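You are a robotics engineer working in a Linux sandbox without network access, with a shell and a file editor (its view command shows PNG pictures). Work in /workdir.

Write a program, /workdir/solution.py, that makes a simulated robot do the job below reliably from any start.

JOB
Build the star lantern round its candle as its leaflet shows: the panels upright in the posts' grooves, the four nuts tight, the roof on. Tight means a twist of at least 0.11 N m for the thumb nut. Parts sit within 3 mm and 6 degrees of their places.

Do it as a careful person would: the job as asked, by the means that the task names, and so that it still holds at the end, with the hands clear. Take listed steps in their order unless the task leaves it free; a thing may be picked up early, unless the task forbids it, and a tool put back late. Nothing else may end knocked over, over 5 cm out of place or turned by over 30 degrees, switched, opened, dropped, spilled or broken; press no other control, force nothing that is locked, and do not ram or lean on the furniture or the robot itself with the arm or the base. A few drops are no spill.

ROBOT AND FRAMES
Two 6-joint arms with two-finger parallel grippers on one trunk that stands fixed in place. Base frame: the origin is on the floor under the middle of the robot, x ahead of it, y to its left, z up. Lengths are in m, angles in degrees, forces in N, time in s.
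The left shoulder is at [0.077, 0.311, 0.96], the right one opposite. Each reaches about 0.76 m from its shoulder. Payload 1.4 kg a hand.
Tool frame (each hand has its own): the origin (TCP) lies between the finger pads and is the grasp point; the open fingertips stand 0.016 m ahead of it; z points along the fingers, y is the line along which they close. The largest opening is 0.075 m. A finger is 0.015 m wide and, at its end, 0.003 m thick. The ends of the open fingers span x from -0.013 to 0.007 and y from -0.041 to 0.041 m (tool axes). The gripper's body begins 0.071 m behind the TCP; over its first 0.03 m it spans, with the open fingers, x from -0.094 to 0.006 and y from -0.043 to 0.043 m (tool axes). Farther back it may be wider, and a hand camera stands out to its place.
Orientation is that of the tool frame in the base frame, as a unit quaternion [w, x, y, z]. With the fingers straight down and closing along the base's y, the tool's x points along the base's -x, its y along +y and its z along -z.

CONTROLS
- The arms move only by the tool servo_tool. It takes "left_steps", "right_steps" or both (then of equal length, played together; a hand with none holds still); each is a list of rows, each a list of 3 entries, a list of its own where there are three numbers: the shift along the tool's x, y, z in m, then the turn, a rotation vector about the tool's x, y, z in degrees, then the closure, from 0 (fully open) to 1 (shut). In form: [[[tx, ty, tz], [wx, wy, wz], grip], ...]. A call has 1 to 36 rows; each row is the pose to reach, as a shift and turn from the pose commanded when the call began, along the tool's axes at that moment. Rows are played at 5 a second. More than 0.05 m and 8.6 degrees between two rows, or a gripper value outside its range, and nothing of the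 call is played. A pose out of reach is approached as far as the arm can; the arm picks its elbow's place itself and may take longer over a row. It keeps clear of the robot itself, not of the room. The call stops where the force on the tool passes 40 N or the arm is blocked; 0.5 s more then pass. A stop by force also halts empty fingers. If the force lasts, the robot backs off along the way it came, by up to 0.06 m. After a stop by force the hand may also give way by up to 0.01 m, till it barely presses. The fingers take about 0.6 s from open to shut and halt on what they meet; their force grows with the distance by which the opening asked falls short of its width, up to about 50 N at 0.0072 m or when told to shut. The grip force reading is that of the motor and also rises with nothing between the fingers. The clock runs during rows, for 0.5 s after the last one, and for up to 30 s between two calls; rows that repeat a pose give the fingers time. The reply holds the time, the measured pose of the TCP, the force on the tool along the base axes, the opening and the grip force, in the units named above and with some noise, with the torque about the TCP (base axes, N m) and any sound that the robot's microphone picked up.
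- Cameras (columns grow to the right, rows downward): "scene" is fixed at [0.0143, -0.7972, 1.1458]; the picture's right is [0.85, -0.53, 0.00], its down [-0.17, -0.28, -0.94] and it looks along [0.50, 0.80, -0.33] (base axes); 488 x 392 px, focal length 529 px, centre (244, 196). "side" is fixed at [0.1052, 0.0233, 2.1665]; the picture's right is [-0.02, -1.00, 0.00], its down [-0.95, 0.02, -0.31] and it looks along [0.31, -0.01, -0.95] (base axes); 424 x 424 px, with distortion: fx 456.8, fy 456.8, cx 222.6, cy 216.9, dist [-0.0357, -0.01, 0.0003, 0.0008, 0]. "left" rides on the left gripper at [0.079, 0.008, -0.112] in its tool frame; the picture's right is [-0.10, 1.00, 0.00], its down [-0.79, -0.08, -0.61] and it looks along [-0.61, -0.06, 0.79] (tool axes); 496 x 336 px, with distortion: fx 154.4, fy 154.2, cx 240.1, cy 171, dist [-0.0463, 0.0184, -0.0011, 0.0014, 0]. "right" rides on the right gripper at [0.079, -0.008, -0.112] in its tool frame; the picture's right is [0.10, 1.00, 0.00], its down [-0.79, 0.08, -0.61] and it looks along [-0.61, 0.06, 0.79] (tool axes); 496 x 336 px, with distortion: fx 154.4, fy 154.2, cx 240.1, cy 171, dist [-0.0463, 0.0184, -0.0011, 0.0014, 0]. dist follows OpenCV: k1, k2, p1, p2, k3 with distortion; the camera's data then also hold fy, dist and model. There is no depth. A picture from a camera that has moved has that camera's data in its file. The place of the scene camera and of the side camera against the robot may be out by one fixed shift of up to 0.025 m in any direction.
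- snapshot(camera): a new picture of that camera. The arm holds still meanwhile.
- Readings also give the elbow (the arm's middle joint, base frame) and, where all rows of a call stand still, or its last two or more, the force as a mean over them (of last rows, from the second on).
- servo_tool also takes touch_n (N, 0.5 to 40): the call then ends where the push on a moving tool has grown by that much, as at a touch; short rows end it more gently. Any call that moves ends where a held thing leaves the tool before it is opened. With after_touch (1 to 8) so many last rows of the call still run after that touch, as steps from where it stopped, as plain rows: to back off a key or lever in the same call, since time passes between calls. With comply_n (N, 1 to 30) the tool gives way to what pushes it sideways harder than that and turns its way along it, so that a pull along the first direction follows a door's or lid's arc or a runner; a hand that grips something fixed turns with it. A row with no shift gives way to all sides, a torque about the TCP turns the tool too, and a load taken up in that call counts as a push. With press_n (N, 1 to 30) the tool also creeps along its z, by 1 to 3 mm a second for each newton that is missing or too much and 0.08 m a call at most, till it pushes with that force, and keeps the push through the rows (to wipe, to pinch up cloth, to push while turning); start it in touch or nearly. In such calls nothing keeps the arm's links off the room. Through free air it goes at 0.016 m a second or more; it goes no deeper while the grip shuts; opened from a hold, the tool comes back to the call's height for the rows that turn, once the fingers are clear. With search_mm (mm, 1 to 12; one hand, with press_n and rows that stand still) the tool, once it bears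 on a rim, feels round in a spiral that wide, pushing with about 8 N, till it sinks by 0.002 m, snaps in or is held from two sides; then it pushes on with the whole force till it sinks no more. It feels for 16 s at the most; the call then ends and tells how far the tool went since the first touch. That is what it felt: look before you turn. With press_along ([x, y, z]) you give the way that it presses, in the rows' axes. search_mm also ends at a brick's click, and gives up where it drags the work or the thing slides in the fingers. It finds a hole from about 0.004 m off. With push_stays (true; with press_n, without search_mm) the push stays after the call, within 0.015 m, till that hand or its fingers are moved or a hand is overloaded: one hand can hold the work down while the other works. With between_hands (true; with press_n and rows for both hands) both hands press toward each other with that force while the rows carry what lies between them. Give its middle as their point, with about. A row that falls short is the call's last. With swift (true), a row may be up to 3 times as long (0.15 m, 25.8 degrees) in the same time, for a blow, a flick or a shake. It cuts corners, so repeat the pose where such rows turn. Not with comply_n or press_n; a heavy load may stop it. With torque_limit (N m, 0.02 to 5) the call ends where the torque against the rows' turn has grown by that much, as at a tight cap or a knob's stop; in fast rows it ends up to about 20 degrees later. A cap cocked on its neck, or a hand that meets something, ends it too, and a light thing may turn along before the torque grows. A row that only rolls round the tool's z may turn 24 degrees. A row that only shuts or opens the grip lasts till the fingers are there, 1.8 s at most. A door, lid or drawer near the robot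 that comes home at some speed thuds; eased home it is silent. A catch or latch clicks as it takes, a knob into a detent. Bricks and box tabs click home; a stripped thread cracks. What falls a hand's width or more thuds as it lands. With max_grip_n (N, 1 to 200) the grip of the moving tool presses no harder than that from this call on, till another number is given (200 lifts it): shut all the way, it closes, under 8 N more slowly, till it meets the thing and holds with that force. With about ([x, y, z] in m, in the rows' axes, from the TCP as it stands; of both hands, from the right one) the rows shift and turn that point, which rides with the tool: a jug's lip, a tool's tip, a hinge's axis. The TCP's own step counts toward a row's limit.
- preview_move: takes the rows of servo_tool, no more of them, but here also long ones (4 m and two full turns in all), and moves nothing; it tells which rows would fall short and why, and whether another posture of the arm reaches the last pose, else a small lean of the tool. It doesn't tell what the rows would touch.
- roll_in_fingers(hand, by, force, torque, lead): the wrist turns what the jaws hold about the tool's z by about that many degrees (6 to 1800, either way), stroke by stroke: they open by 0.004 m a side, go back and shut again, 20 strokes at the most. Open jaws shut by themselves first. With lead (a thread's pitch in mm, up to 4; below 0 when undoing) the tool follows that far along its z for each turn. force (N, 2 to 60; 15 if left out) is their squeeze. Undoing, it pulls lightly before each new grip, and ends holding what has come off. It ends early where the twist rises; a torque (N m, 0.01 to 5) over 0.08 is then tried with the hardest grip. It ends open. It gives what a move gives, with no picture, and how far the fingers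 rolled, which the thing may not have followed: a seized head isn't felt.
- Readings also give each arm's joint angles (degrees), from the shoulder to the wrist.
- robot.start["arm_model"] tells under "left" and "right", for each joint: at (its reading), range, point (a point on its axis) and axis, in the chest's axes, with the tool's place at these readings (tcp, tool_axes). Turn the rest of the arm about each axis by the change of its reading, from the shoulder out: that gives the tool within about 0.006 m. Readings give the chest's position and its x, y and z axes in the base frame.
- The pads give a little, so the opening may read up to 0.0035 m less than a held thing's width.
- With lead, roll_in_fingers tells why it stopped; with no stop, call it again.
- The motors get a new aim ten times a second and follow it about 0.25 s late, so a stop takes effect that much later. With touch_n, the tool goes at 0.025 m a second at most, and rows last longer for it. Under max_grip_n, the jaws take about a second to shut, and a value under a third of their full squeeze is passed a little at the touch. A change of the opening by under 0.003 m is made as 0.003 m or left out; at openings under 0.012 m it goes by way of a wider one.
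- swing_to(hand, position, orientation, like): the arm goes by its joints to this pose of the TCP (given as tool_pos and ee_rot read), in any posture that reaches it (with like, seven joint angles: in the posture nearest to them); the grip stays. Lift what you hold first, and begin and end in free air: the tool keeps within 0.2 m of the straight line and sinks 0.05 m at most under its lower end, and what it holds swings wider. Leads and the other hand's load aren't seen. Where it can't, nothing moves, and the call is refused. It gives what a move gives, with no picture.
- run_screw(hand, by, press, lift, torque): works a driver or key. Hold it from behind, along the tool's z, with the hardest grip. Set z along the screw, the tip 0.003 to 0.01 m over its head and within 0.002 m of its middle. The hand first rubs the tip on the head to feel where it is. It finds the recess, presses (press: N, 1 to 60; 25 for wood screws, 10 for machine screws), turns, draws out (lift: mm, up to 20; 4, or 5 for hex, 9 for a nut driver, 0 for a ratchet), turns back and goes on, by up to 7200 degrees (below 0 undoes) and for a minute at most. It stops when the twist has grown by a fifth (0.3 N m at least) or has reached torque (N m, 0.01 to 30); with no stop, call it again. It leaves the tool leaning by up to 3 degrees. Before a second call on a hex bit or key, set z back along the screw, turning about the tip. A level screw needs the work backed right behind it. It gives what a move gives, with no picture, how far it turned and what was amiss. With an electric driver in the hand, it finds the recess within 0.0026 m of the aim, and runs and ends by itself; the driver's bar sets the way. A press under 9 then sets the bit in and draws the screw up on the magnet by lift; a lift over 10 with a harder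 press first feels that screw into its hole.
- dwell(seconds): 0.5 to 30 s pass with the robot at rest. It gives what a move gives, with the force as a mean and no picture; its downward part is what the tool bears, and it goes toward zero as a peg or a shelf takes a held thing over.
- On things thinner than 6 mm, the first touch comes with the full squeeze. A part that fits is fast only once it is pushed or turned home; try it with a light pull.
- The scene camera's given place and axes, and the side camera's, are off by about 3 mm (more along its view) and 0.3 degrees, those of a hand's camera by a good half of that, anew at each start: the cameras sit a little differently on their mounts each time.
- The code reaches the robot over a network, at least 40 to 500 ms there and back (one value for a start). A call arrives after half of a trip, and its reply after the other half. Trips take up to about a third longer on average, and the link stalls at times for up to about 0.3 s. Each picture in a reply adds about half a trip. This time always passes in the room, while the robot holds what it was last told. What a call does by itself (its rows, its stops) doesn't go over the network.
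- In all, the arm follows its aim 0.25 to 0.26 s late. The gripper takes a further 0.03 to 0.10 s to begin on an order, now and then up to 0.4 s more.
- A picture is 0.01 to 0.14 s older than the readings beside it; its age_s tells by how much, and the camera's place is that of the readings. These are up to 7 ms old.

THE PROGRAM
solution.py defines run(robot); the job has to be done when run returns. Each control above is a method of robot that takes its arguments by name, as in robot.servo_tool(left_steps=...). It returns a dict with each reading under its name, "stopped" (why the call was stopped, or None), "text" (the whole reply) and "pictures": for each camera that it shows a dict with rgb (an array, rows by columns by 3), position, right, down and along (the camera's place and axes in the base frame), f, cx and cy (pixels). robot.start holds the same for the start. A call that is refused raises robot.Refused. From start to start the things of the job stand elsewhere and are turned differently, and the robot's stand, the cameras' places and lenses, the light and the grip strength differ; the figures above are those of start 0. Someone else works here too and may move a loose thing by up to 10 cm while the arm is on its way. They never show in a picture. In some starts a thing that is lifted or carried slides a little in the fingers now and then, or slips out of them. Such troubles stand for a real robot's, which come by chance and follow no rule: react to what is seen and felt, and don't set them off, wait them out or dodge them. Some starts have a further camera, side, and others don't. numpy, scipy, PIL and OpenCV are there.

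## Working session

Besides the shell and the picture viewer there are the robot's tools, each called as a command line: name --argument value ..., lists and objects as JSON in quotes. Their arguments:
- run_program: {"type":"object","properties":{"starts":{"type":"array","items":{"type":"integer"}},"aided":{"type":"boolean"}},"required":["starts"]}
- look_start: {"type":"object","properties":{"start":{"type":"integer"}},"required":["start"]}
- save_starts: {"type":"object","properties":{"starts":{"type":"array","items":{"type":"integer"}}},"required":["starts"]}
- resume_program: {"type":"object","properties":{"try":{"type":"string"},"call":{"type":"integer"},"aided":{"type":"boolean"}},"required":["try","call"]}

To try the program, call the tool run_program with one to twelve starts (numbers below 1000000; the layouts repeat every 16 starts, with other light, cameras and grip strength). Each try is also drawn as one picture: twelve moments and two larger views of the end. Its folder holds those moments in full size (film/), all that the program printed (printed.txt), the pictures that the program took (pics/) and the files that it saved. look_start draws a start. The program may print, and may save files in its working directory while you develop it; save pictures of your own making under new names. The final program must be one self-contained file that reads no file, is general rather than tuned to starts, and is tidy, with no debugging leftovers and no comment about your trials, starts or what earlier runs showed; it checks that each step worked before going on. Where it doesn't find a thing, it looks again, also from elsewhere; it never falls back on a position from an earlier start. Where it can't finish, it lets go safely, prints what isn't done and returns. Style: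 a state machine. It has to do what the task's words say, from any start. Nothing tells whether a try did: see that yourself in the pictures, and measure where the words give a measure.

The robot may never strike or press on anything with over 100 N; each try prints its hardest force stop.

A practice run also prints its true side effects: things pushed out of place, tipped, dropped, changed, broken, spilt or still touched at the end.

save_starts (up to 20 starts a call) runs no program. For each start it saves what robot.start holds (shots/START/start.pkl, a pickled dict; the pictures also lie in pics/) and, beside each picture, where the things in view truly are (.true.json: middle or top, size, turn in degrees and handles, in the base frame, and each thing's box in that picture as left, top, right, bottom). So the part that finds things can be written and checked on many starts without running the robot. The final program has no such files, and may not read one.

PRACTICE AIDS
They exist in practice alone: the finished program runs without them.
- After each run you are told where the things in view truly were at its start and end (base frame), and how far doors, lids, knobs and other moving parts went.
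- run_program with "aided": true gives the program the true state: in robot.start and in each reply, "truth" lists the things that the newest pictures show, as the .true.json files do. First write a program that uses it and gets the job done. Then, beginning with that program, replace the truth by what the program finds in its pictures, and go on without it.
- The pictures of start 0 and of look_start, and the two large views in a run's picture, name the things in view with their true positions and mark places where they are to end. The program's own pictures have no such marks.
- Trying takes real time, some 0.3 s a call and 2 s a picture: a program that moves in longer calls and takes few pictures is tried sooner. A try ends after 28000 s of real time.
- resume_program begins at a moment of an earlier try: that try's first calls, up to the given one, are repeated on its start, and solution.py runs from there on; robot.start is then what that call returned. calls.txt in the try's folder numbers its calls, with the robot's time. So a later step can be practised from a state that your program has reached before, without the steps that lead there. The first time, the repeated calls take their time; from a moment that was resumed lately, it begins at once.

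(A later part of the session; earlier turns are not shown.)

```bash
cd /workdir; cat src/h_plan.py
```

```text
# ---------------------------------------------------------------- grasps and places

def hold(point, turns, width, ahead, cost=0, slants=(0,), tilts=range(-180, 180, 6)):
    """Ways to pinch a point of a part, in mm and degrees.

    The closing line turns about the part's axis, the fingers tilt about that line and may meet
    the part at a slant. The point lies so far ahead of the TCP.
    """
    rows = []
    for turn, tilt, slant in itertools.product(turns, tilts, slants):
        held = pose(np.array(point) * MM, rot_z(turn * DEG) @ rot_y((180 - tilt) * DEG))
        back = pose((MM, 0, -ahead * MM))
        rows.append((held @ pose(R=rot_x(slant * DEG)) @ back, held @ back, width * MM,
                     cost + min((tilt / 30) ** 2, 3) + (slant / 5) ** 2, ahead * MM))
    return rows


class Grasps:
    """All ways to hold one kind of part: the tool's poses in the part's frame, the widths and the costs."""

    def __init__(self, *holds):
        self.taken, self.held, self.width, self.cost, self.ahead = map(np.array, zip(*sum(holds, [])))


ROUND, SQUARE = range(0, 360, 10), range(0, 360, 90)
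GRASPS = {
    "base": Grasps(*(hold((x, y, 99), range(0, 360, 20), 4, 3, tilts=range(-60, 61, 10)) for x, y in rect(ROD, ROD))),
    "cup": Grasps(hold((0, 0, 13), ROUND, 39.6, 11), hold((0, 0, 8), ROUND, 39.6, 11, 1)),
    "candle": Grasps(hold((0, 0, 32), ROUND, 34, 7), hold((0, 0, 22), ROUND, 34, 7, 1)),
    "post": Grasps(hold((0, 0, 73), SQUARE, 19.8, 5), hold((0, 0, 73), SQUARE, 19.8, 10, 1),
                   hold((0, 0, 73), SQUARE, 19.8, 13, 2)),
    "panel": Grasps(hold((0, 0, 72), (0, 180), 4, 8, slants=range(-6, 7, 3)), hold((0, 0, 73), (90, 270), 72, 12, 3),
                    hold((0, 0, 70), (90, 270), 72, 19, 8, tilts=(-54, -45, -36, 36, 45, 54))),
    "frame": Grasps(*(hold(rot_z(turn * DEG) @ [x, 42.15, 4], (turn, turn + 180), 35.7, 8, abs(x) / 8)
                      for turn in SQUARE for x in (-10, 0, 10))),
    "nut": Grasps(hold((0, 0, 7), ROUND, 16.6, 11), hold((0, 0, 8), ROUND, 16.6, 13, 1),
                  hold((0, 0, 10), ROUND, 16.6, 13.5, 3), hold((0, 0, 10), ROUND, 16.6, 13.5, slants=(-20, 20), tilts=(0,))),
    "roof": Grasps(hold((0, 0, 38), ROUND, 16, 11))}

# Per kind: its foot over the base's foot when seated, how far it slides in, and the height it comes down from.
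FRAME_FLOOR = SOCKET_FLOOR + POST_HEIGHT
SEATING = {kind: np.array(heights) * MM for kind, heights in {
    "cup": (RECESS_FLOOR, PLATE - RECESS_FLOOR, 108), "candle": (RECESS_FLOOR + CUP_FLOOR, 16 - CUP_FLOOR, 106),
    "post": (SOCKET_FLOOR, ROD_TOP - SOCKET_FLOOR, 110), "panel": (PLATE, FRAME_FLOOR - PLATE, 108),
    "frame": (FRAME_FLOOR, ROD_TOP - FRAME_FLOOR, 27), "nut": (ROD_TOP - 2, 2, 12),
    "roof": (FRAME_FLOOR + FRAME_HEIGHT - 7, 7, 30)}.items()}
# How far a part that could not be stood up all the way may lean when let go, and still settle on its foot.
LEANS = {"cup": 35, "candle": 15, "nut": 25, "roof": 25}
BACK, SPARES = 0.045, (6 * MM, 3.5 * MM)


class Goal:
    """A pose for a part: on the mat, or in one of the base's numbered seats."""

    def __init__(self, carrier, local, cost=0.0, seat=None):
        self.carrier, self.local, self.cost, self.seat = carrier, local, cost, seat

    @property
    def T(self):
        return self.carrier.T @ self.local


class Grooves(Goal):
    """A panel's seat, which lies as the two posts stand."""

    def __init__(self, base, one, other, turn):
        super().__init__(base, pose(-UP * (FRAME_FLOOR - PLATE) * MM, rot_z(turn * DEG)), seat=one.seat)
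        self.one, self.other = one, other

    @property
    def T(self):
        a, b = apply(self.one.T, np.array([7, 0, POST_HEIGHT]) * MM), apply(self.other.T, np.array([0, 7, POST_HEIGHT]) * MM)
        across = unit(np.cross(UP, b - a))
        return pose((a + b) / 2, np.c_[np.cross(across, UP), across, UP]) @ self.local


def seats(world, kind):
    """The free seats for a kind, each with every turn that fits."""
    taken = [thing.seat for thing in world.parts(kind)]
    at, count, turns = {"post": ((-ROD, -ROD), 4, [0]), "nut": ((-ROD, -ROD), 4, ROUND),
                        "panel": ((0, -ROD), 4, (0, 180)), "frame": ((0, 0), 1, SQUARE),
                        "roof": ((0, 0), 1, SQUARE)}.get(kind, ((0, 0), 1, range(0, 360, 5)))
    foot = np.r_[np.array(at) * MM, SEATING[kind][0]]
    if kind in ("candle", "roof"):
        under = [thing for thing in world.parts("cup" if kind == "candle" else "frame") if thing.seat == 0]
        return [Goal(thing, pose(foot - UP * SEATING[thing.kind][0], rot_z(turn * DEG)), seat=0)
                for thing in under for turn in turns]
    if kind == "panel":
        posts = {post.seat: post for post in world.parts("post")}
        return [Grooves(world.base, posts[k], posts[(k + 1) % 4], turn) for k in range(4) if k not in taken for turn in turns]
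    return [Goal(world.base, pose(R=rot_z(k * np.pi / 2)) @ pose(foot, rot_z(turn * DEG)), seat=k)
            for k in range(count) if k not in taken for turn in turns]


def spot_grid(step):
    x, y = np.meshgrid(*(np.arange(-half, half + 1, step) * MM for half in MAT_HALF))
    return np.c_[x.ravel(), y.ravel(), np.zeros(x.size)]


def spans(world, spots):
    """How far points on the mat are from the left and from the right arm's upright axis."""
    return [np.linalg.norm((apply(world.mat.T, spots) - arm.shoulder[:3, 3])[:, :2], axis=1) for arm in world.arms]


def outline_on_mat(world, thing):
    return apply(inv(world.mat.T) @ thing.T, thing.shape.wire[::3])[:, :2]


def work_spot(world):
    """A better place for the base, if there is one, and the small parts that lie in the way there."""
    others = [(thing, outline_on_mat(world, thing)) for thing in world.parts() if not thing.rides(world.base)]

    def rate(spots, R):
        left, right = spans(world, spots)
        cost = ((left - 0.375) / np.where(left > 0.375, 0.028, 0.05)) ** 2 + (np.maximum(right - 0.47, 0) / 0.045) ** 2
        rods = np.c_[rect(ROD, ROD), np.zeros(4)] * MM @ R.T
        farthest = np.max([np.min(spans(world, spots + rod), axis=0) for rod in rods], axis=0)
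        cost += (np.maximum(farthest - 0.443, 0) / 0.006) ** 2
        cost[(np.abs(spots[:, :2]) + 0.06 * np.abs(R[0]).sum() > np.array(MAT_HALF) * MM + 3 * MM).any(1)] = np.inf
        fair, blocked = np.nonzero(cost < 20)[0], []
        cost[cost >= 20] = np.inf
        for thing, points in others + [(None, STANDS.wire[::3, :2])]:
            gap = np.ones(len(spots))
            gap[fair] = np.abs((points - spots[fair, None, :2]) @ R[:2, :2]).max(2).min(1) - 0.06
            if thing and thing.kind in ("cup", "candle", "nut", "roof"):
                cost += np.where(gap < 0.025, 2, np.maximum(1 - gap / 0.05, 0) * 2)
                blocked.append((thing, gap < 0.025))
            else:
                cost += np.where(gap < 0.015, 100, np.maximum(1 - gap / 0.07, 0) ** 2 * 8)
        k = cost.argmin()
        return Goal(world.mat, pose(spots[k], R), cost[k]), [thing for thing, near in blocked if near[k]]

    here = rate(world.base.local[None, :3, 3], world.base.local[:3, :3])[0]
    best = min((rate(spot_grid(6), rot_z(yaw * DEG)) for yaw in range(-45, 45, 15)), key=lambda entry: entry[0].cost)
    return best if best[0].cost + 2.5 < here.cost else (None, [])


def rests(world, thing, rest, site):
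    """Free places on the mat, near the left arm, to put a part down at. The base is to stand at site.

    A part that lies is easiest to stand up when it lies across the arm's way.
    """
    spots, shape = spot_grid(15), thing.shape
    size = np.linalg.norm(((shape.tips - shape.centre) @ rest.T)[:, :2], axis=1).max()
    points = [outline_on_mat(world, other) for other in world.parts() if other is not thing]
    points = np.vstack(points + [STANDS.wire[:, :2], apply(site, SHAPES["base"].skin[:, :3])[:, :2]])
    room = np.linalg.norm(points - spots[:, None, :2], axis=2).min(1) - size
    cost = (np.maximum(spans(world, spots)[0] - 0.4, 0) / 0.05) ** 2 + np.maximum(1 - room / 0.06, 0) ** 2 * 6
    cost += 3 * np.linalg.norm(spots - apply(thing.local, shape.centre), axis=1)
    cost[(room < 0.018) | (np.abs(spots[:, :2]) + size + 6 * MM > np.array(MAT_HALF) * MM).any(1)] = np.inf
    goals = []
    while len(goals) < 14 * 24 and np.isfinite(cost.min()):
        k = cost.argmin()
        T = world.dropped(thing.kind, rest, spots[k])
        outward = unit(spots[k] - apply(inv(world.mat.T), world.arms[0].shoulder[:3, 3]) * [1, 1, 0])
        for turn in range(0, 360, 15):
            local = pose(spots[k], rot_z(turn * DEG)) @ shifted(T, -spots[k])
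            goals.append(Goal(world.mat, local, cost[k] + 8 * (local[:3, 2] @ outward) ** 2))
        cost[np.linalg.norm(spots - spots[k], axis=1) < 0.04] = np.inf
    return goals


class Move:
    """A plan to take a part and put it at a goal.

    The part is lifted by lift and comes down from rise. It slides into its seat from the height entry,
    and is let go at the height stop.
    """

    def __init__(self, world, arm, thing, k, goal):
        self.world, self.arm, self.thing, self.goal = world, arm, thing, goal
        grasps = GRASPS[thing.kind]
        self.taken, self.held, self.width = grasps.taken[k], grasps.held[k], grasps.width[k]
        self.pinch = np.array([-MM, 0, grasps.ahead[k]])
        self.source = Goal(world.mat, inv(world.mat.T) @ thing.T)
        self.racked = thing.kind == "panel" and thing.T[2, 2] > 0.9
        self.lift = 0.018 if self.racked else 0.012
        on_base = apply(inv(world.base.T) @ thing.T, thing.shape.tips)
        if thing is not world.base and (np.abs(on_base[:, :2]).max(1) < 0.062).any():
            self.lift = max(self.lift, (ROD_TOP + 8) * MM - on_base[:, 2].min())
        self.entry, self.rise = (0, 0.015) if goal.seat is None else SEATING[thing.kind][1:]
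        self.stop, self.opening, self.parting, self.retreat = 0.0, None, None, None
        self.begun, self.eyes, self.strokes, self.strokes_down = False, [arm], 0, 0

    def turn_back(self):
        """From now on the goal is the place that the part came from."""
        self.goal, self.parting, self.stop = self.source, self.opening, 0.0
        self.entry, self.rise = 13 * MM * self.racked, self.lift + 5 * MM
        self.retreat = -BACK * (self.goal.T @ self.held)[:3, 2]

    def opened(self, spare):
        return float(np.clip(self.width + 2 * spare, 0.014, 0.075))

    def crowding(self, space, poses, opening, load=False):
        """A cost for the nearness of things along the tool's way; infinite where it would touch."""
        cost = 0
        for q in self.arm.solve(np.array(poses)):
            if np.isnan(q[0]):
                return np.inf
            bodies = self.arm.bodies(q, opening)
            gaps = space.gaps([(self.thing.shape, bodies[0][1] @ inv(self.held))] if load else bodies, 0.007)
            if gaps.min() < (-1 if load else 0.9) * MM:
                return np.inf
            cost += (np.maximum(1 - gaps / 0.007, 0) ** 2).sum()
        return 3 * cost / len(poses)

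    def rate_taking(self, space, without):
        """Chooses the opening. The second space lacks the part itself."""
        T = self.thing.T @ self.taken
        way = [shifted(T, -T[:3, 2] * back) for back in np.linspace(0, BACK, 4)]
        cost, self.opening = min((self.crowding(space, way, self.opened(spare)) + k, self.opened(spare))
                                 for k, spare in enumerate(SPARES))
        return cost if np.isinf(cost) else cost + self.crowding(without, [shifted(T, UP * self.lift)], self.width)

    def rate_placing(self, without):
        """Chooses where and how to let go, and how to leave."""
        kind, seated = self.thing.kind, self.goal.seat is not None
        self.parting = self.opened(3 * MM)
        if kind == "panel" and seated and self.width > 0.05:
            fingertips = apply(self.held, corners((-5 * MM, 0, 0.016), (7 * MM, 0, 0.016)))
            self.stop = (ROD_TOP + 3 - PLATE) * MM - fingertips[:, 2].min()
        T = shifted(self.goal.T @ self.held, UP * self.stop)
        way = [shifted(T, UP * high) for high in np.linspace(0, self.rise - self.stop, int(self.rise / 0.016) + 2)]
        cost = self.crowding(without, way, self.width)
        if not seated and np.isfinite(cost):
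            cost += self.crowding(without, way[-1:], self.width, load=True)
        if np.isinf(cost):
            return cost
        placed = Space(self.world, self.arm, [self.thing], alone=True, more=[(self.thing.shape, self.goal.T)])
        far = 0.1 if kind in ("cup", "candle") and seated else 0.04
        ways = [-T[:3, 2] * far, UP * far]
        costs = [self.crowding(placed, [shifted(T, d * part) for part in np.linspace(0, 1, 6)], self.parting) for d in ways]
        self.retreat = ways[int(np.argmin(costs))]
        return cost + min(costs)


TURNING_STRAIN = 1.2


def turning_cost(arm, poses, least):
    """For each of the tool's poses, a cost for how little of a half turn about its axis is in reach."""
    turns = np.array([pose(R=rot_z(turn * DEG)) for turn in range(20, 201, 30)])
    reached = np.cumprod(strain(arm.solve(poses[..., None, :, :] @ turns)) < TURNING_STRAIN, -1).sum(-1)
    return np.where(reached < least, np.nan, len(turns) - reached)


def plan_move(world, thing, goals):
    """The cheapest Move by which either arm takes a part to one of the goals, or None."""
    grasps, options = GRASPS[thing.kind], []
    ends, extras = np.array([goal.T for goal in goals]), np.array([goal.cost for goal in goals])
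    sample = Move(world, None, thing, 0, goals[0])
    screwing = thing.kind == "nut" and goals[0].seat is not None

    def effort(arm, poses, high):
        raised, backed = poses.copy(), poses.copy()
        raised[..., 2, 3] += high
        backed[..., :3, 3] -= BACK * poses[..., :3, 2]
        cost = strain(arm.solve(np.array([poses, raised, backed]))).max(0)
        return np.where(poses[..., 2, 2] < -0.2, cost + 1.5 * (1 + poses[..., 2, 2]), np.nan)

    for arm in world.arms:
        first = grasps.cost + effort(arm, thing.T @ grasps.taken, sample.lift)
        if screwing:
            first[(grasps.taken[:, 2, 2] > -0.999) | (grasps.cost > 2)] = np.nan
        for R in thing.shunned:
            first += 3 * (np.einsum("nij,ij->n", thing.T[:3, :3] @ grasps.taken[:, :3, :3], R) > 2.85)
        for k in np.argsort(first)[:min(np.isfinite(first).sum(), 400)]:
            places = ends @ grasps.held[k]
            total = first[k] + effort(arm, places, sample.rise) + extras
            if screwing:
                total += turning_cost(arm, places, 5 if thing.plans < 4 else 2)
            options += [(total[j], arm, k, j) for j in np.nonzero(np.isfinite(total))[0]]
    spaces = {arm: (Space(world, arm, alone=True), Space(world, arm, [thing], alone=True)) for arm in world.arms}
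    least, best, takings, placings = np.inf, None, {}, {}
    for cost, arm, k, j in sorted(options, key=lambda option: option[0]):
        if cost + 1 > least or len(takings) + len(placings) > (300 if best else 2500):
            break
        if (arm, k) not in takings:
            move = Move(world, arm, thing, k, goals[j])
            takings[arm, k] = move.rate_taking(*spaces[arm]), move.opening
        if np.isinf(takings[arm, k][0]):
            continue
        place = arm, (ends[j] @ grasps.held[k] / MM).round().astype(int).tobytes(), grasps.width[k]
        if place not in placings:
            placings[place] = Move(world, arm, thing, k, goals[j]).rate_placing(spaces[arm][1])
        if cost + takings[arm, k][0] + placings[place] < least:
            least, best = cost + takings[arm, k][0] + placings[place], Move(world, arm, thing, k, goals[j])
            best.opening = takings[arm, k][1]
    if best:
        best.rate_placing(spaces[best.arm][1])
    return best


def plan_press(world, thing, point, depth):
    """An arm, and its tool's pose, whose shut fingers touch a point of a part and can push it down; or None."""
    options = []
    for arm, tilt, roll in itertools.product(world.arms, (0, 12, 24), range(-90, 91, 30)):
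        heading = np.arctan2(*(point - arm.shoulder[:3, 3])[1::-1])
        T = tool_pose(point, heading, tilt * DEG, roll * DEG) @ pose((-MM, 0, -0.016))
        qs = arm.solve(np.array([shifted(T, UP * high) for high in (-depth, 0, 0.03)]))
        if not np.isnan(qs).any():
            options.append((strain(qs).max() + tilt / 10, arm, T, qs))
    for _, arm, T, qs in sorted(options, key=lambda option: option[0]):
        space = Space(world, arm, [thing], alone=True)
        if all(space.gaps(arm.bodies(q, 0), 3 * MM).min() > 2 * MM for q in qs):
            return arm, T
    return None
```

```bash
cd /workdir; head -c 28000 src/j_job.py
```

```text
# ---------------------------------------------------------------- the job

STEPS = ("cup", "candle", "post", "panel", "frame", "nut", "roof")
SQUEEZE = {"base": 200, "cup": 15, "candle": 15, "post": 25, "panel": 25, "frame": 40, "nut": 15, "roof": 20}
PRESS_SPOTS = {"candle": [(11, 0, 40)], "panel": [(0, 0, 80)], "roof": [(0, 0, 44)],
               "frame": [(x, y, FRAME_HEIGHT) for x, y in circle(ROD, n=4)]}
NUT_TRAVEL = SEATING["nut"][0] - (FRAME_FLOOR + FRAME_HEIGHT) * MM
NUT_GRIP = tool_pose((0, 0, 18 * MM), 0, 0) @ pose((MM, 0, 0))
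TABLE_WINDOW = np.array([(-0.212, -0.56), (0.18, 0.56)])
MOST_SETBACKS, MOST_PLANS = 8, 10

# How a part may creep or slide between the pads, and how it may be pushed about where it lies.
CREEP = np.r_[np.array([1, 0.05, 1]) * MM, np.array([0.1, 2, 0.05]) * DEG]
SLIDE = np.r_[np.array([5, 0.1, 5]) * MM, np.array([0.3, 8, 0.2]) * DEG]
PUSH = spread(5, 6, 0.1, 0.1)

# The right arm's first looks: a point on the mat in mm, the tool's tilt, side lean and roll, the camera's height.
FIRST_LOOKS = ((-130, -110, 0, 0, 0, 0.97), (-120, -330, -5, 0, 0, 0.96), (-20, -330, 15, 0, 80, 0.97),
               (40, -260, 20, 0, 0, 0.96), (-20, -200, 15, 0, -80, 0.96), (40, -40, 20, 0, 0, 0.96),
               (-60, -20, 10, 15, 50, 0.95), (-100, -200, 10, -15, -40, 0.95))
SEARCH_SPOTS = np.array([(x, y) for y in (440, -440, 260, -260, 90, -90) for x in (90, -110)]) * MM


def landmarks(shape, T):
    return apply(T, shape.tips[::max(len(shape.tips) // 8, 1)])


class Job:
    """The state machine. Each state is a method that returns the name of the next one."""

    def __init__(self, robot):
        self.world = World(robot.start)
        self.rig = Rig(robot, self.world)
        self.thing = self.move = self.site = None
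        self.setbacks, self.pressed = collections.Counter(), set()
        self.in_the_way, self.quitting = [], False

    def step(self, state):
        """Runs one state. A setback leads to recover, and too many of them to the end."""
        try:
            return getattr(self, state)()
        except (Trouble, self.rig.robot.Refused) as trouble:
            print(f"setback in {state}: {trouble}")
        if self.quitting:
            return {"finish": None, "let_go": "finish"}.get(state, "let_go")
        self.setbacks[self.thing] += 1
        self.quitting = self.setbacks[self.thing] > MOST_SETBACKS
        return "survey" if state == "survey" and not self.quitting else "recover"

    # ---- moving about and looking

    def park(self, arm, busy=()):
        """Takes an arm up and back; and aside, as far as it takes to keep clear of the posed shapes in busy."""
        for aside in (-5, 20, 40, 60, 80):
            q = PARKED + np.array([arm.side * aside, -0.3 * max(aside, 0), 0, 0, 0, 0]) * DEG
            if (all(gap_between(*body, *part, 0.05) >= 0.05 for body in busy for part in arm.bodies(q))
                    and self.rig.travel(arm, q)):
                return
        raise Trouble(f"the {arm.name} arm finds no way back")

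    def reach(self, arm, T, later=()):
        """Takes an arm to a pose. The other one gives way, also for the poses that come later."""
        other, qs = self.world.other(arm), [self.rig.posture(arm, each) for each in (T, *later)]
        busy = [body for q in qs for body in arm.bodies(q)]
        near = any(gap_between(*body, *part, 0.04) < 0.04 for body in busy for part in other.bodies())
        if near or not self.rig.travel(arm, qs[0]):
            self.park(other, busy + arm.bodies(np.r_[qs[0][0], PARKED[1:]]))
            if not self.rig.travel(arm, qs[0]):
                raise Trouble("there is no free way")

    def gaze(self, arm, points, before=(), busy=(), distance=0.16):
        """Turns an arm's camera to the points, and tells whether it could."""
        qs = itertools.islice(viewpoints(self.world, arm, points, before, busy, distance), 5)
        return any(self.rig.travel(arm, q) for q in qs)

    def views_of(self, points, count, distance):
        """Pictures of the points from so many sides, taken by the nearer empty hand."""
        middle, views = np.mean(points, axis=0), []
        arm = min(self.world.arms, key=lambda arm: norm(arm.shoulder[:3, 3] - middle) + bool(arm.width))
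        other = self.world.other(arm)
        if min(shape.distance(apply(inv(T), points)).min() for shape, T in other.bodies()) < 0.13:
            self.park(other)
        for _ in range(count):
            if self.gaze(arm, points, [view.eye for view in views], distance=distance):
                views += self.rig.look(arm)
            else:
                self.park(other)
        return views

    def confirm(self, thing, views):
        """Makes sure that a part is where it was, or near there."""
        edges, tones = self.world.follow(thing, views, PUSH)
        if edges + tones < 0.6:
            self.world.lose(thing)
            raise Trouble(f"the {thing.kind} is not where it was")

    def watch(self, *eyes):
        """Looks, and follows the held part if it has slid in the fingers."""
        views = self.rig.look(*eyes)
        self.world.follow(self.thing, views, SLIDE)
        return views

    def seek(self, thing):
        """Looks for a missing part round where it was last seen, then all over the table."""
        world, spots, views, before = self.world, list(SEARCH_SPOTS), [], thing.last_seen
        if before is not None:
            place = apply(before, thing.shape.centre)[:2]
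            spots = [np.clip(place, *TABLE_WINDOW)] + sorted(spots, key=lambda spot: norm(spot - place))
        thing.searches += 1
        world.veils = [block_shape((-215, -560, -9), (180, 560, thing.shape.high[2] / MM), 200)]
        try:
            for spot in spots:
                points = apply(world.mat.T, np.c_[spot + np.array(circle(0.05, n=6)), np.full(6, 0.02)])
                views = views[-6:] + self.views_of(points, 2 if views else 3, 0.19)
                window = np.clip([spot - 0.15, spot + 0.15], *TABLE_WINDOW)
                Finder(world, views).find([thing], *window, max(1.0 - 0.1 * thing.searches, 0.7))
                if thing.known:
                    break
            else:
                raise Trouble(f"a {thing.kind} is nowhere to be seen")
        finally:
            world.veils = []
        if thing is world.base and before is not None:
            quarters = np.round(wrap(yaw_of(before) - yaw_of(thing.local)) / (np.pi / 2))
            thing.local = thing.local @ pose(R=rot_z(quarters * np.pi / 2))

    def sight_in_seat(self, views, lowest, highest):
        """Looks for the part between two heights over its seat, and tells whether it is there."""
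        world, thing, goal = self.world, self.thing, self.move.goal
        poses = [shifted(goal.T, UP * high) for high in np.arange(lowest, highest, 1.5 * MM)]
        merits = [merit(views, thing.shape, T, world.screens(thing)) for T in poses]
        best = max(range(len(poses)), key=lambda k: merits[k][0] * (1 if k else 1.1))
        if merits[best][1] < 0.12 or sum(merits[best][1:]) < 0.65:
            return False
        world.put(thing, poses[best], spread(0.7, 2, 1, 1.5))
        world.hand_over(thing, goal.carrier)
        thing.seat = goal.seat
        world.observe(views, 3)
        return True

    # ---- states: finding and choosing

    def orient(self):
        """Finds the mat in the first pictures, or else from where the hands park."""
        world, rig, pictures = self.world, self.rig, self.rig.robot.start["pictures"]
        views = [world.view(pictures[arm.name], arm) for arm in world.arms]
        views += [View(picture) for name, picture in pictures.items() if name not in HANDS]
        for swing in (0, 15, -15, None):
            T = find_mat(views)
            if T is not None:
                world.put(world.mat, T, MAT_DOUBT)
                return "survey"
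            for arm in world.arms * (swing is not None):
                rig.play(arm, rig.glide(arm, arm.q, PARKED + np.array([swing, 0, 0, -25, 0, 0]) * DEG))
                views.append(rig.snap(arm))
        print("not done: everything, since the mat is nowhere to be seen")
        return None

    def survey(self):
        """Looks over the mat with both hands, learns the arms' errors, and finds the parts."""
        world, rig = self.world, self.rig
        views = [rig.snap(arm) for arm in world.arms]
        self.park(world.arms[0])
        for arm in world.arms[::-1]:
            for x, y, tilt, side, roll, height in FIRST_LOOKS:
                point = apply(world.mat.T, np.array([x, -arm.side * y, 0]) * MM)
                heading = np.arctan2(*(point - arm.shoulder[:3, 3])[1::-1])
                for more in range(0, 40, 5):
                    R = (rot_z(heading) @ rot_y(np.pi - (tilt + more) * DEG)
                         @ rot_x(-arm.side * side * DEG) @ rot_z(-arm.side * roll * DEG))
                    ray, mount = R @ [-0.3, 0, 0.95], R @ arm.mount[:3, 3]
                    q = arm.solve(pose(point - (point[2] - mount[2] - height) / ray[2] * ray - mount, R))
                    if not np.isnan(q[0]) and Space(world, arm).gap(q, 0.03) > 0.029 and rig.travel(arm, q):
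                        views.append(rig.snap(arm))
                        break
            self.park(arm)
        world.fit_mounts(views)
        world.calibrate([views], 40)
        world.calibrate([[view] for view in views], 4)
        large = ("panel", "frame", "roof", "base")
        for kinds in (large, ("post", "candle", "cup", "nut") + large):
            for kind in kinds:
                missing = [thing for thing in world.things if thing.kind == kind and not thing.known]
                if missing:
                    Finder(world, views[2:]).find(missing, *TABLE_WINDOW, 0.9)
            world.calibrate([views], 6)
            world.calibrate([[view] for view in views], 4)
        return "choose"

    def choose(self):
        """Picks the next part: first what it takes to get the base within reach, then by the leaflet."""
        world, self.move = self.world, None
        undone = [thing for thing in world.things[1:] if thing is not world.base and not thing.done]
        if self.quitting or not undone:
            return "finish"
        for self.thing in [world.base] + undone:
            if self.thing.local is None and (self.thing is world.base or not self.thing.searches):
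                return "search"
        self.site, self.in_the_way = None, []
        if not any(post.done for post in world.parts("post")) and world.base.plans < 3:
            self.site, self.in_the_way = work_spot(world)
        if self.site:
            self.thing = (self.in_the_way + [world.base])[0]
        else:
            kind = min((thing.kind for thing in undone), key=STEPS.index)
            self.thing = min((thing for thing in undone if thing.kind == kind), key=lambda thing: (
                not thing.known, thing.known and norm(thing.middle - world.arms[0].shoulder[:3, 3]) + self.setbacks[thing] // 2))
        return "inspect" if self.thing.known else "search"

    def search(self):
        self.seek(self.thing)
        return "choose"

    def inspect(self):
        """Looks at the part from two sides, and settles how it lies."""
        world, thing = self.world, self.thing
        views = self.views_of(landmarks(thing.shape, thing.T), 2, 0.14)
        if thing.kind in ("post", "cup", "nut"):
            world.lose(thing)
            middle = apply(thing.last_seen, thing.shape.centre)[:2]
            Finder(world, views).find([thing], middle - 0.02, middle + 0.02, 0.7)
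            if not thing.known:
                raise Trouble(f"the {thing.kind} is not where it was")
        else:
            self.confirm(thing, views)
        return "plan"

    def plan(self):
        """Plans the way to a seat or, failing that, to a place from where there may be one."""
        world, thing = self.world, self.thing
        thing.plans += 1
        if thing.plans > MOST_PLANS:
            self.quitting = True
            return "finish"
        if thing is world.base:
            choices = [[Goal(world.mat, self.site.local @ pose(R=rot_z(k * np.pi / 2))) for k in range(4)]]
        else:
            turns = [rest for rest, _ in RESTS[thing.kind][thing.kind == "panel":]]
            if thing.kind in LEANS and tilt_of(thing.T) > 45 * DEG:
                turns.insert(1, rot_x(LEANS[thing.kind] * DEG))
            choices = itertools.chain([] if thing in self.in_the_way else [seats(world, thing.kind)],
                                      (rests(world, thing, R, (self.site or world.base).local) for R in turns))
        for goals in choices:
            self.move = plan_move(world, thing, goals) if goals else None
            if self.move:
                return "take"
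        raise Trouble(f"no way to move the {thing.kind}")

    # ---- states: moving a part

    def take(self):
        world, rig, move = self.world, self.rig, self.move
        arm, thing = move.arm, move.thing
        T = thing.T @ move.taken
        rig.fingers(arm, move.opening)
        self.reach(arm, shifted(T, -T[:3, 2] * BACK), [T])
        self.confirm(thing, rig.look(arm))
        if norm(thing.middle - apply(move.source.T, thing.shape.centre)) > 5 * MM:
            return "choose"
        move.begun = True
        if move.opening - move.width < 8 * MM:
            self.steer(arm, lambda: thing.T @ move.taken @ pose((0, 0, -0.018)), 0.6 * MM)
        self.steer(arm, lambda: thing.T @ move.taken, 1.5 * MM)
        rig.grip(arm, SQUEEZE[thing.kind])
        if abs(arm.width - move.width) > min(4 * MM, 0.6 * move.width):
            raise Trouble(f"the {thing.kind} is not in the fingers")
        world.hand_over(thing, arm)
        pinch = apply(thing.local, apply(move.held, move.pinch))
        turn = rot_log(move.held[:3, :3].T @ thing.local[:3, :3].T) * [1, 0, move.width < 0.05]
        thing.local = pose(pinch * [1, 0, 1], rot_exp(turn)) @ shifted(thing.local, -pinch)
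        world.forget(thing.states, np.zeros(6))
        world.loosen(thing, np.r_[np.array([1, 0.3, 1]) * MM, np.array([0.3, 3, 0.2 if move.width < 0.05 else 2]) * DEG], pinch)
        lifted = shifted(arm.tool(), UP * move.lift)
        rig.line(arm, shifted(lifted, 4 * MM * UP), step=4 * MM)
        for _ in range(3):
            rig.line(arm, lifted, UPRIGHT)
            rig.weigh(arm, 0.8)
            if arm.tool()[2, 3] > lifted[2, 3] - 3 * MM:
                self.watch(arm)
                return "carry"
        rig.line(arm, shifted(lifted, -UP * move.lift))
        world.lose(thing)
        raise Trouble(f"the {thing.kind} does not come up")

    def steer(self, arm, target, tolerance):
        """Brings the empty hand, by sight, to a pose that follows what it sees."""
        for _ in range(3):
            self.rig.line(arm, target(), GENTLE)
            self.rig.look(arm)
            if (np.abs((inv(target()) @ arm.tool())[:3, 3]) < [1.5 * MM, tolerance, 1.5 * MM]).all():
                return

    def holding(self, high):
        """The tool's pose that has the part by so much over its goal."""
        return shifted(self.move.goal.T, UP * high) @ inv(self.thing.local)

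    def height(self):
        return (self.thing.T - self.move.goal.T)[2, 3]

    def slid_too_far(self):
        """Whether the part has slid so far in the fingers that they would be in its way into the seat."""
        move = self.move
        slide = offset(inv(move.held), self.thing.local)
        if move.goal.seat is None or (norm(slide[:3]) < 4 * MM and norm(slide[3:]) < 6 * DEG):
            return False
        move.held = inv(self.thing.local)
        return np.isinf(move.rate_placing(Space(self.world, move.arm, [self.thing], alone=True)))

    def carry(self):
        move = self.move
        if self.slid_too_far():
            move.turn_back()
        self.reach(move.arm, self.holding(move.rise), [self.holding(move.stop)])
        return "align" if move.entry else "put"

    def put(self):
        """Sets the part down on the mat."""
        self.watch(self.move.arm)
        self.rig.line(self.move.arm, self.holding(-1 * MM), GENTLE, 3 * MM)
        return "release"

    def observers(self):
        """Brings the free hand's camera to the mouth of the seat. Returns the arms that see it."""
        move, other = self.move, self.world.other(self.move.arm)
        foot = move.thing.shape.tips[move.thing.shape.tips[:, 2] < 2 * MM]
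        points = apply(shifted(move.goal.T, UP * (move.entry + 4 * MM)), foot[::max(len(foot) // 6, 1)])
        busy = [body for high in (move.entry + 4 * MM, move.stop, move.rise)
                for body in move.arm.bodies(self.rig.posture(move.arm, self.holding(high)))]
        own = (self.holding(move.entry) @ move.arm.eye())[:3, 3]
        return [move.arm] + [other] * self.gaze(other, points, [own], busy, 0.14)

    def align(self):
        """Steers the part to just over the mouth of its seat, by sight."""
        world, rig, move = self.world, self.rig, self.move
        arm, thing, high = move.arm, move.thing, move.entry + 4 * MM
        move.eyes = self.observers()
        world.loosen(thing, CREEP, move.pinch)
        views = self.watch(*move.eyes)
        if move.goal.seat is not None and not any(panel.done for panel in world.parts("panel")):
            self.confirm(world.base, views)
        if self.slid_too_far():
            move.turn_back()
            return "carry"
        if move.rise > move.entry + 30 * MM:
            rig.line(arm, self.holding(move.entry + 20 * MM), step=7 * MM)
            self.watch(*move.eyes)
        shake, tolerance = FULL, (0.6 if thing.kind in ("panel", "nut", "frame") else 0.9) * MM
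        for attempt in range(6):
            T = self.holding(high)
            if shake is UPRIGHT:
                q = np.where(UPRIGHT > 0, rig.posture(arm, T), rig.commanded(arm))
                T = arm.tool(q + arm.errors[PLAY] * LASTING)
            rig.line(arm, T, shake)
            rig.weigh(arm, 1 / (attempt + 2))
            self.watch(*move.eyes)
            miss = offset(shifted(move.goal.T, UP * high), thing.T)
            ahead, aside = (rot_z(-arm.q[0]) @ miss[:3])[:2]
            shake = UPRIGHT if abs(aside) < 0.8 * tolerance and norm(miss[3:]) < 0.8 * DEG else FULL
            if shake is UPRIGHT and np.hypot(ahead, aside) < tolerance * (1 + attempt / 4):
                break
        if norm(miss[:2]) > 2.5 * MM:
            raise Trouble(f"the {thing.kind} does not come to rest over its seat")
        return "thread" if thing.kind == "nut" else "insert"

    def sink(self, low, radii, slack):
        """Lets the part down to a height over its seat: straight, or in circles of the radii in mm."""
        rig, arm = self.rig, self.move.arm
        for attempt, radius in enumerate(radii):
            high, seated = self.height(), self.holding(0)
            if radius is None:
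                rig.line(arm, shifted(seated, UP * low), GENTLE, 4 * MM, fade=low < 0)
            elif radius == 0:
                rig.line(arm, shifted(rig.aimed(arm), UP * (low - high)), UPRIGHT)
            else:
                if high - (rig.aimed(arm) - seated)[2, 3] > 2 * MM:
                    rig.line(arm, shifted(seated, UP * (high + 3 * MM)))
                rig.stir(arm, shifted(seated, UP * max(low, high - 9 * MM)), radius * MM)
            if attempt in (1, len(radii) - 1) and self.height() > max(low, 0) + slack:
                self.watch(*self.move.eyes)
            if self.height() < max(low, 0) + slack:
                return
        raise Trouble(f"the {self.thing.kind} does not go in")

    def insert(self):
        """Slides the part into its seat, and makes sure by the depth that it went in."""
        world, move, kind = self.world, self.move, self.thing.kind
        if move.entry > 10 * MM:
            self.sink(move.entry - 6 * MM, (0, 0.8, 1.2, 1.6, 2.2) if kind == "panel" else (1.0, 1.5, 2.2), 3.3 * MM)
            last = max(move.stop, 7 * MM)
            for low in np.linspace(move.entry - 6 * MM, last, int(max(move.entry - last - 7 * MM, 0) / 0.035 + 1.99))[1:]:
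                self.sink(low, (None, 1.2), 7 * MM)
        if not move.stop:
            self.sink(-2.5 * MM, (1.2, 1.6, 2.2, 1.6) if kind in ("post", "cup", "roof") else (None, 1.2, 2.0), 1.5 * MM)
        world.loosen(world.base, spread(1, 1, 0, 0))
        world.loosen(self.thing, CREEP, move.pinch)
        self.watch(*move.eyes)
        return "release"

    def open_hand(self):
        move = self.move
        if self.thing.held:
            self.world.hand_over(self.thing, move.goal.carrier)
        if move.arm.width:
            move.arm.droop, move.arm.width = np.zeros(6), 0.0
            self.rig.play(move.arm, [move.arm.q])
        self.rig.fingers(move.arm, move.parting)
        self.rig.steady(move.arm)

    def release(self):
        """Lets go and draws back. A panel that was held by its edges slides down the last part of its grooves."""
        world, rig, move = self.world, self.rig, self.move
        arm, thing = move.arm, move.thing
        self.open_hand()
        thing.seat = move.goal.seat
        world.loosen(thing, spread(1, 2, 1, 2))
        rig.line(arm, shifted(rig.aimed(arm), move.retreat), step=7 * MM)
        if move.stop:
            world.lose(thing)
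        views = rig.look(*world.arms)
        if move.stop and not self.sight_in_seat(views, 0, move.stop + 8 * MM):
            raise Trouble(f"the {thing.kind} is not in its seat")
        return "choose" if thing.seat is None else "check"

    def check(self):
        """Judges by the last look whether the part has come home."""
        thing, goal = self.thing, self.move.goal
        if thing.kind == "nut" and not thing.done:
            return "screw"
        miss = offset(goal.T, thing.T)
        if thing.kind == "nut" or (norm(miss[:2]) < 3 * MM and miss[2] < 2.2 * MM and tilt_of(thing.T) < 5 * DEG):
            thing.done = True
            return "choose"
        if thing.kind in PRESS_SPOTS and self.move not in self.pressed:
            return "press"
        thing.seat = None
        self.world.hand_over(thing, self.world.mat)
        self.move = None
        raise Trouble(f"the {thing.kind} has not come home")

    def press(self):
        """Pushes a part that stands too high down with the tips of the shut fingers."""
        world, rig, thing = self.world, self.rig, self.thing
        self.pressed.add(self.move)
        depth = max(self.height(), 0)
        point = max(apply(thing.T, np.array(PRESS_SPOTS[thing.kind]) * MM), key=lambda point: point[2])
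        found = plan_press(world, thing, point, depth)
        if found:
            arm, T = found
            rig.fingers(arm, 0)
            self.reach(arm, shifted(T, 0.025 * UP), [T])
            self.steer(arm, lambda: shifted(T, 5 * MM * UP), 1.5 * MM)
            rig.line(arm, shifted(T, -UP * (depth + 6 * MM)), GENTLE, 3 * MM)
            rig.line(arm, shifted(T, 0.04 * UP), step=7 * MM)
            world.lose(thing)
            if not self.sight_in_seat(rig.look(*world.arms), 0, depth + 5 * MM):
                raise Trouble(f"the {thing.kind} is not in its seat")
        return "check"

    # ---- states: the nuts

    def round_nut(self, high, held):
        """The tool's poses round the rod, by the hand's roll from its middle; a growing roll does the nut up."""
        T = shifted(self.move.goal.T, UP * high)
        heading = np.arctan2(*(T[:3, 3] - self.move.arm.shoulder[:3, 3])[1::-1])
        middle = yaw_of(tool_pose(T[:3, 3], heading, 0) @ inv(T @ held))
        return lambda roll: T @ pose(R=rot_z(middle - roll)) @ held

    def roll_on(self, path):
        return yaw_of(path(0) @ inv(self.rig.aimed(self.move.arm)))

    def free_rolls(self, path):
        """The ranges of roll over which the hand can follow a path round the rod, widest first."""
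        arm, space = self.move.arm, Space(self.world, self.move.arm, [self.thing], alone=True)

        def free(roll):
            q = arm.solve(path(roll))
            return strain(q) < TURNING_STRAIN and space.gaps(arm.bodies(q, self.move.parting), 3 * MM).min() > MM

        runs = [list(run) for fine, run in itertools.groupby(np.arange(-132, 133, 6) * DEG, free) if fine]
        runs = [(run[0], run[-1]) for run in sorted(runs, key=len, reverse=True) if run[-1] - run[0] > 40 * DEG]
        if not runs:
            raise Trouble("there is no room to turn the nut")
        return runs

    def thread(self):
        """Sets the nut on the rod's tip and gives it its first turn."""
        world, rig, move = self.world, self.rig, self.move
        arm, nut = move.arm, move.thing
        rig.stir(arm, self.holding(-2.5 * MM), 1.0 * MM)
        self.watch(*move.eyes)
        self.park(world.other(arm))
        path = self.round_nut(-3 * MM, inv(nut.local))
        now = self.roll_on(path)
        last = max([last for first, last in self.free_rolls(path) if first < now + 15 * DEG], default=now)
        if last - now < 40 * DEG:
            raise Trouble("there is no room to start the nut")
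        rig.turn(arm, path, now, last, 12 * DEG)
        self.open_hand()
        nut.seat = move.goal.seat
        move.held, move.parting = NUT_GRIP, move.opened(5 * MM)
        rig.fingers(arm, move.parting)
        move.strokes = 0
        return "screw"

    def come_round_nut(self):
        """Takes the open hand back to the start of a stroke, and looks. Returns the stroke's path and its ends."""
        world, rig, move = self.world, self.rig, self.move
        arm, nut = move.arm, move.thing

        def path():
            return self.round_nut(1 * MM - NUT_TRAVEL, move.held)

        (first, last), now = self.free_rolls(path())[0], self.roll_on(path())
        if norm((path()(now) - arm.tool())[:3, 3]) < 0.015 and first - 15 * DEG < now < last + 15 * DEG:
            rig.turn(arm, path(), now, first, 22 * DEG)
        else:
            rig.fingers(arm, move.parting)
            self.reach(arm, shifted(path()(first), 0.03 * UP), [path()(roll) for roll in np.linspace(first, last, 5)])
            rig.look(arm)
            rig.line(arm, path()(first), GENTLE)
        world.loosen(world.base, spread(1.5, 1.5, 0, 0))
        nut.local = shifted(move.goal.local, UP * self.height())
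        world.forget(nut.states, spread(0.3, 0, 1, 0.5))
        views = rig.look(arm)
        world.follow(world.base, views, PUSH)
        if sum(merit(views, nut.shape, nut.T, world.screens(nut))[1:]) < 0.45:
            raise Trouble("the nut is not on its rod")
        if norm((path()(first) - arm.tool())[:2, 3]) > 2 * MM:
            rig.line(arm, path()(first), GENTLE)
        return path(), first, last

    def screw(self):
        """One stroke with a light grip, which slips before the lantern would turn along."""
        rig, move = self.rig, self.move
        path, first, last = self.come_round_nut()
        if self.height() < 0.8 * MM - NUT_TRAVEL and move.strokes_down > 1:
            return "tighten"
        move.strokes_down += self.height() < 0.8 * MM - NUT_TRAVEL
        move.strokes += 1
        if move.strokes > 45:
            raise Trouble("the nut does not run down")
        rig.grip(move.arm, 9)
        with contextlib.suppress(Stopped):
            rig.turn(move.arm, path, first, last, 14 * DEG, torque_limit=0.08)
        self.open_hand()
        return "screw"

    def tighten(self):
        self.thing.done = True
        return "release"

    # ---- states: setbacks and the end

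    def recover(self):
        """Gets clear after a setback, and finds out how things stand."""
        world, rig, move, thing = self.world, self.rig, self.move, self.thing
        world.loosen(world.mat, spread(2, 0.4, 0, 0))
        if move and thing.known and thing.seat is None and not thing.held:
            thing.shunned.append((thing.T @ move.taken)[:3, :3])
        if move is None or not move.begun:
            return "choose"
```

```bash
cd /workdir; tail -c +28001 src/j_job.py; echo ------; cat mk.sh; cat exp/dev.py exp/r2.py
```

```text
        arm = move.arm
        if world.base.known and thing is not world.base:
            world.loosen(world.base, spread(2, 2, 0, 0))
        if thing.held and arm.holds:
            if not world.base.known:
                self.seek(world.base)
            elif norm((thing.T - move.goal.T)[:2, 3]) < 0.015 and self.height() < move.rise:
                rig.line(arm, shifted(arm.tool(), UP * (move.rise - self.height())), GENTLE, fade=False)
            world.loosen(thing, 2 * CREEP, move.pinch)
            self.watch(arm)
            if self.quitting or self.setbacks[thing] % 3 == 0:
                move.turn_back()
            return "carry"
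        at_seat = move.goal.seat is not None and world.base.known and norm((move.goal.T @ move.held - arm.tool())[:2, 3]) < 0.03
        world.lose(thing)
        self.move = None
        arm.droop, arm.width = np.zeros(6), 0.0
        rig.play(arm, [arm.q])
        rig.fingers(arm, move.parting if at_seat else move.opening)
        back = shifted(arm.tool(), move.retreat if at_seat else -BACK * arm.tool()[:3, 2])
        if not np.isnan(arm.solve(back)[0]):
            rig.line(arm, back, step=7 * MM)
        if at_seat:
            self.move = move
            views = self.views_of(landmarks(thing.shape, move.goal.T), 2, 0.14)
            if self.sight_in_seat(views, -NUT_TRAVEL * (thing.kind == "nut"), move.entry + 2 * MM):
                return "check"
        return "choose"

    def let_go(self):
        """Lets a part that cannot be put back down on whatever lies under it."""
        for arm in self.world.arms:
            for thing in [thing for thing in self.world.parts() if thing.carrier is arm]:
                drop = apply(thing.T, thing.shape.tips)[:, 2].min() - self.world.mat.T[2, 3]
                with contextlib.suppress(Trouble):
                    self.rig.line(arm, shifted(arm.tool(), -UP * drop), touch_n=5)
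                self.world.hand_over(thing, self.world.mat)
            if arm.width:
                self.rig.fingers(arm, min(arm.width + 0.012, 0.075))
                self.rig.line(arm, shifted(arm.tool(), 0.04 * UP))
        return "finish"

    def finish(self):
        """Tells what is not done, and takes the hands away."""
        undone = collections.Counter(thing.kind for thing in self.world.things[2:] if not thing.done)
        print("not done: " + ", ".join(f"{undone[kind]} {kind}" for kind in STEPS if undone[kind]) if undone
              else "the lantern is built")
        self.quitting = True
        for arm in self.world.arms:
            with contextlib.suppress(Trouble):
                self.park(arm)
        return None


def run(robot):
    job, state = Job(robot), "orient"
    while state:
        state = job.step(state)
------
#!/bin/sh
cd /workdir; cat src/[a-y]_*.py exp/pk.py exp/tap.py exp/dev.py exp/$1.py > solution.py; python -m py_compile solution.py


import os as _os, traceback as _tb
_sc=np.array([1e3]*3+[57.3]*3)
_KIND={'lantern base':'base','candle cup':'cup','battery candle':'candle','grooved post':'post','star panel':'panel','top frame':'frame','lantern roof':'roof','thumb nut':'nut'}
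_J=[None];_merit=merit
_START=int(_os.getcwd().split('start')[-1].split('_')[0].split('/')[0]) if 'start' in _os.getcwd() else -1
def _f(a,d=1): return '['+' '.join(f'{x:.{d}f}' for x in np.ravel(a))+']'
def _wrap(cls,name,after):
    f=getattr(cls,name)
    def g(self,*a,**k):
        r=f(self,*a,**k);after(self,r,*a,**k);return r
    setattr(cls,name,g)
_poses=open('poses.pkl','wb')
def _true(robot,t):
    L=[x for x in robot.last.get('truth') or [] if _KIND.get(x['name'])==t.kind]
    if not L: return ''
    x=min(L,key=lambda x:norm(x['centre']-t.middle))
    return f' T:{t.kind}{_f(np.array(x["centre"])*1e3,0)} yaw{x["yaw"]} tilt{x["tilt"]} z{x["foot_top_z"]}' if norm(x['centre']-t.middle)<.04 else f' T:{t.kind}?'
def _looked(rig,views,*arms):
    j=_J[0];t=j.thing;w=j.world;o=f'   look#{rig.robot.n} {"".join(a.name[0] for a in arms)}'
    if t is not None and t.known:
        m=j.move
        if m and m.thing is t and m.goal.carrier.known:
            if t.carrier is m.arm: o+=' goal'+_f(offset(m.goal.T,t.T)*_sc)+' in'+_f(offset(inv(m.held),t.local)*_sc)+f' gap{m.arm.opening*1e3:.1f}'
            elif j.state=='take': o+=' grasp'+_f(offset(np.eye(4),inv(t.T@m.taken)@m.arm.tool())*_sc)
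            else: o+=' goal'+_f(offset(m.goal.T,t.T)*_sc)
        o+=' m'+_f(_merit(views,t.shape,t.T,w.screens(t))[1:],2)+_true(rig.robot,t)
        if j.state in('screw','tighten','thread') and w.base.known: o+=f' base{_f(w.base.T[:2,3]*1e3)} {np.degrees(yaw_of(w.base.T)):.1f}'
    print(o)
    for k,v in enumerate(views):
        _pickle.dump((rig.robot.n-len(views)+k+1,v.arm.name,v.T,[(x.kind,x.T) for x in w.things if x.known],[(a.frames(),a.opening) for a in w.arms],j.state,w.things.index(t) if t else None,[x.known for x in w.things]),_poses);_poses.flush()
_wrap(Rig,'look',_looked)
def drive(robot,job,state,until=lambda j,s:False):
    _J[0]=job;t0=_time.time();last=None
    while state and not until(job,state):
        job.state=state
        if state in('choose','take','carry','insert','release','tighten','thread','recover') or (state=='screw' and last!=state):
            job.calls=robot.n;save((job,state),f's{robot.n:04d}.pkl')
        t=job.thing;o=f'#{robot.n} t={robot.last["t"]:.0f} r={_time.time()-t0:.0f} cpu={_time.process_time():.0f} {state} {t.kind if t else ""}';last=state
        if state=='take':
            m=job.move;P=t.T@m.taken;Q=m.goal.T@m.held
            o+=f' {m.arm.name} seat={m.goal.seat} at{_f(t.middle*1e3,0)} tilt{np.degrees(tilt_of(t.T)):.0f} yaw{np.degrees(yaw_of(t.local)):.0f} tool {np.degrees(np.arccos(min(-P[2,2],1))):.0f}/{np.degrees(np.arccos(min(-Q[2,2],1))):.0f} slant{np.degrees(norm(offset(m.taken,m.held)[3:])):.0f} open{m.opening*1e3:.0f} stop{m.stop*1e3:.0f}'
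        print(o)
        try: state=job.step(state)
        except Exception: print('CRASH',_tb.format_exc()[-1200:]);break
    job.calls=robot.n;save((job,state),f's{robot.n:04d}.pkl');print('end',robot.n,state)
def begin(robot):
    robot=Tap(robot)
    if robot.start['t']<0.01: return robot,Job(robot),'orient'
    run,call=open('/workdir/resume.txt').read().split()
    job,state=restore(f'/workdir/runs/{run}/s{int(call):04d}.pkl',robot);robot.n=int(call);open('first.txt','w').write(call)
    return robot,job,state
def _moved(rig,r,arm,T,*a,**k):
    j=_J[0]
    if j.state in('insert','thread') and j.move.thing.carrier is arm: print(f'   move#{rig.robot.n} {_f([x*1e3 if np.ndim(x)==0 else x[0] for x in a[:1]])} {_f(offset(j.move.goal.T,j.move.thing.T)[:3]*1e3)} aim{_f(offset(rig.aimed(arm),arm.tool())[:3]*1e3)} F{_f(rig.robot.last[arm.name+"_contact_force"],0)}')
_wrap(Rig,'line',_moved);_wrap(Rig,'stir',_moved)
_seats=seats;ALLOW={}
def seats(world,kind): return [g for g in _seats(world,kind) if g.seat in ALLOW.get(kind,range(4))]
def _say(job,tag):
    arm=job.move.arm;r=job.rig.robot.last;lag=offset(arm.aim,read_pose(r,arm.name))*_sc
    print(f'     {tag}#{job.rig.robot.n} stop={r["stopped"]} M{_f(r[arm.name+"_moment"],2)} F{_f(r[arm.name+"_contact_force"],0)} roll{np.degrees(arm.q[5]):.1f} lag{_f(lag)} gap{arm.opening*1e3:.1f} grip{r[arm.name+"_grip_force"]}')
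def _round(job):
    global merit
    f=merit;merit=lambda *a:(lambda m:(m[0],m[1]+.5,m[2]))(f(*a))
    try: return job.come_round_nut()
    finally: merit=f
def lab(job):
    rig,move=job.rig,job.move;arm=move.arm;R=rig.robot;mode=job.modes.pop(0) if job.modes else 'own';stops=0;H=[]
    for stroke in range(26 if mode!='rif' else 7):
        path,first,last=_round(job);H.append(job.height());print(f'  {mode} stroke {stroke} h={job.height()*1e3:.2f} range {np.degrees(first):.0f} {np.degrees(last):.0f}')
        if stops>=2 or (len(H)>9 and H[-9]-H[-1]<.4*MM) or H[-1]<-NUT_TRAVEL-4*MM: break
        if mode=='rif':
            rig.turn(arm,path,first,max(first,(first+last)/2-30*DEG),22*DEG)
            try: r=rig.note(R.roll_in_fingers(hand=arm.name,by=900,force=15,torque=0.16,lead=0.7));print('     TEXT',r['text'].replace('\n',' | ')[:900]);print('     keys',[k for k in r if k not in R.start]);stops+=bool(r['stopped'])
            except R.Refused as e: print('REFUSED',e);mode='own';continue
            arm.aim,arm.adrift=read_pose(r,arm.name),True;job.world.moved(arm);_say(job,'rif');rig.steady(arm);_say(job,'steady');rig.fingers(arm,move.parting)
        else:
            rig.grip(arm,12);_say(job,'grip')
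            try: rig.turn(arm,path,first,last,14*DEG,torque_limit=0.08)
            except Stopped: stops+=1;print('     TEXT',R.last['text'].replace('\n',' | ')[:500])
            _say(job,'turn');job.open_hand()
    if mode!='rif':
        path,first,last=_round(job);rig.grip(arm,200);_say(job,'hard');a=first
        try:
            if mode=='lim':
                for lim in (.12,.18):
                    try: rig.play(arm,[rig.posture(arm,path(a+k*2.5*DEG)) for k in range(1,37)],torque_limit=lim)
                    except Stopped: print('     TEXT',R.last['text'].replace('\n',' | ')[:500])
                    _say(job,f'lim{lim}');rig.note(R.dwell(seconds=1));_say(job,'dwell');rig.look(arm);job.open_hand();path,a,last=_round(job);rig.grip(arm,200);_say(job,'hard')
            else:
                for k in range(22):
                    rig.play(arm,[rig.posture(arm,path(a+min(i,3)*DEG)) for i in range(1,7)]);a+=3*DEG;_say(job,f'fine{k}')
                    if k%4==3: job.world.loosen(job.world.base,spread(3,3,0,0));rig.look(arm)
                    if abs(R.last[arm.name+'_moment'][2])>.6: break
        except Stopped as e: print('stopped',e)
        job.open_hand();_round(job)
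    job.thing.done=True
    return 'release'
Job.screw=lab
PLANS={44:('A',['own','rif']),40:('A',['rif','own']),34:('A',['own']),
       32:('B',['own','rif']),39:('B',['rif','lim']),43:('B',['lim','rif']),45:('B',['rif','own']),47:('B',['own','lim']),
       41:('C',[]),38:('C',[]),35:('C',[]),37:('C',[])}
def run(robot):
    robot,job,state=begin(robot);group,job.modes=PLANS[_START];n=len(job.modes);t0=_time.time();print(_START,group,job.modes)
    global STEPS
    if group=='A': STEPS=('nut','cup','candle','post','panel','frame','roof')
    if group=='B': ALLOW.update(post=(0,2),nut=(0,2))
    def until(j,s):
        w=j.world
        if s=='choose':
            def of(k): return [t for t in w.things if t.kind==k]
            def skip(k,keep):
                if sum(t.done and t.seat is not None for t in of(k))>=keep:
                    for t in of(k): t.done=True
            skip('nut',n)
            if group=='A': skip('frame',0);skip('roof',0);skip('panel',0);skip('post',1)
            else:
                if _START not in(35,): skip('cup',0)
                skip('candle',0)
                if group=='B': skip('post',2);skip('panel',0)
        return _time.time()-t0>5400 and s in('choose','recover')
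    drive(robot,job,state,until)
```

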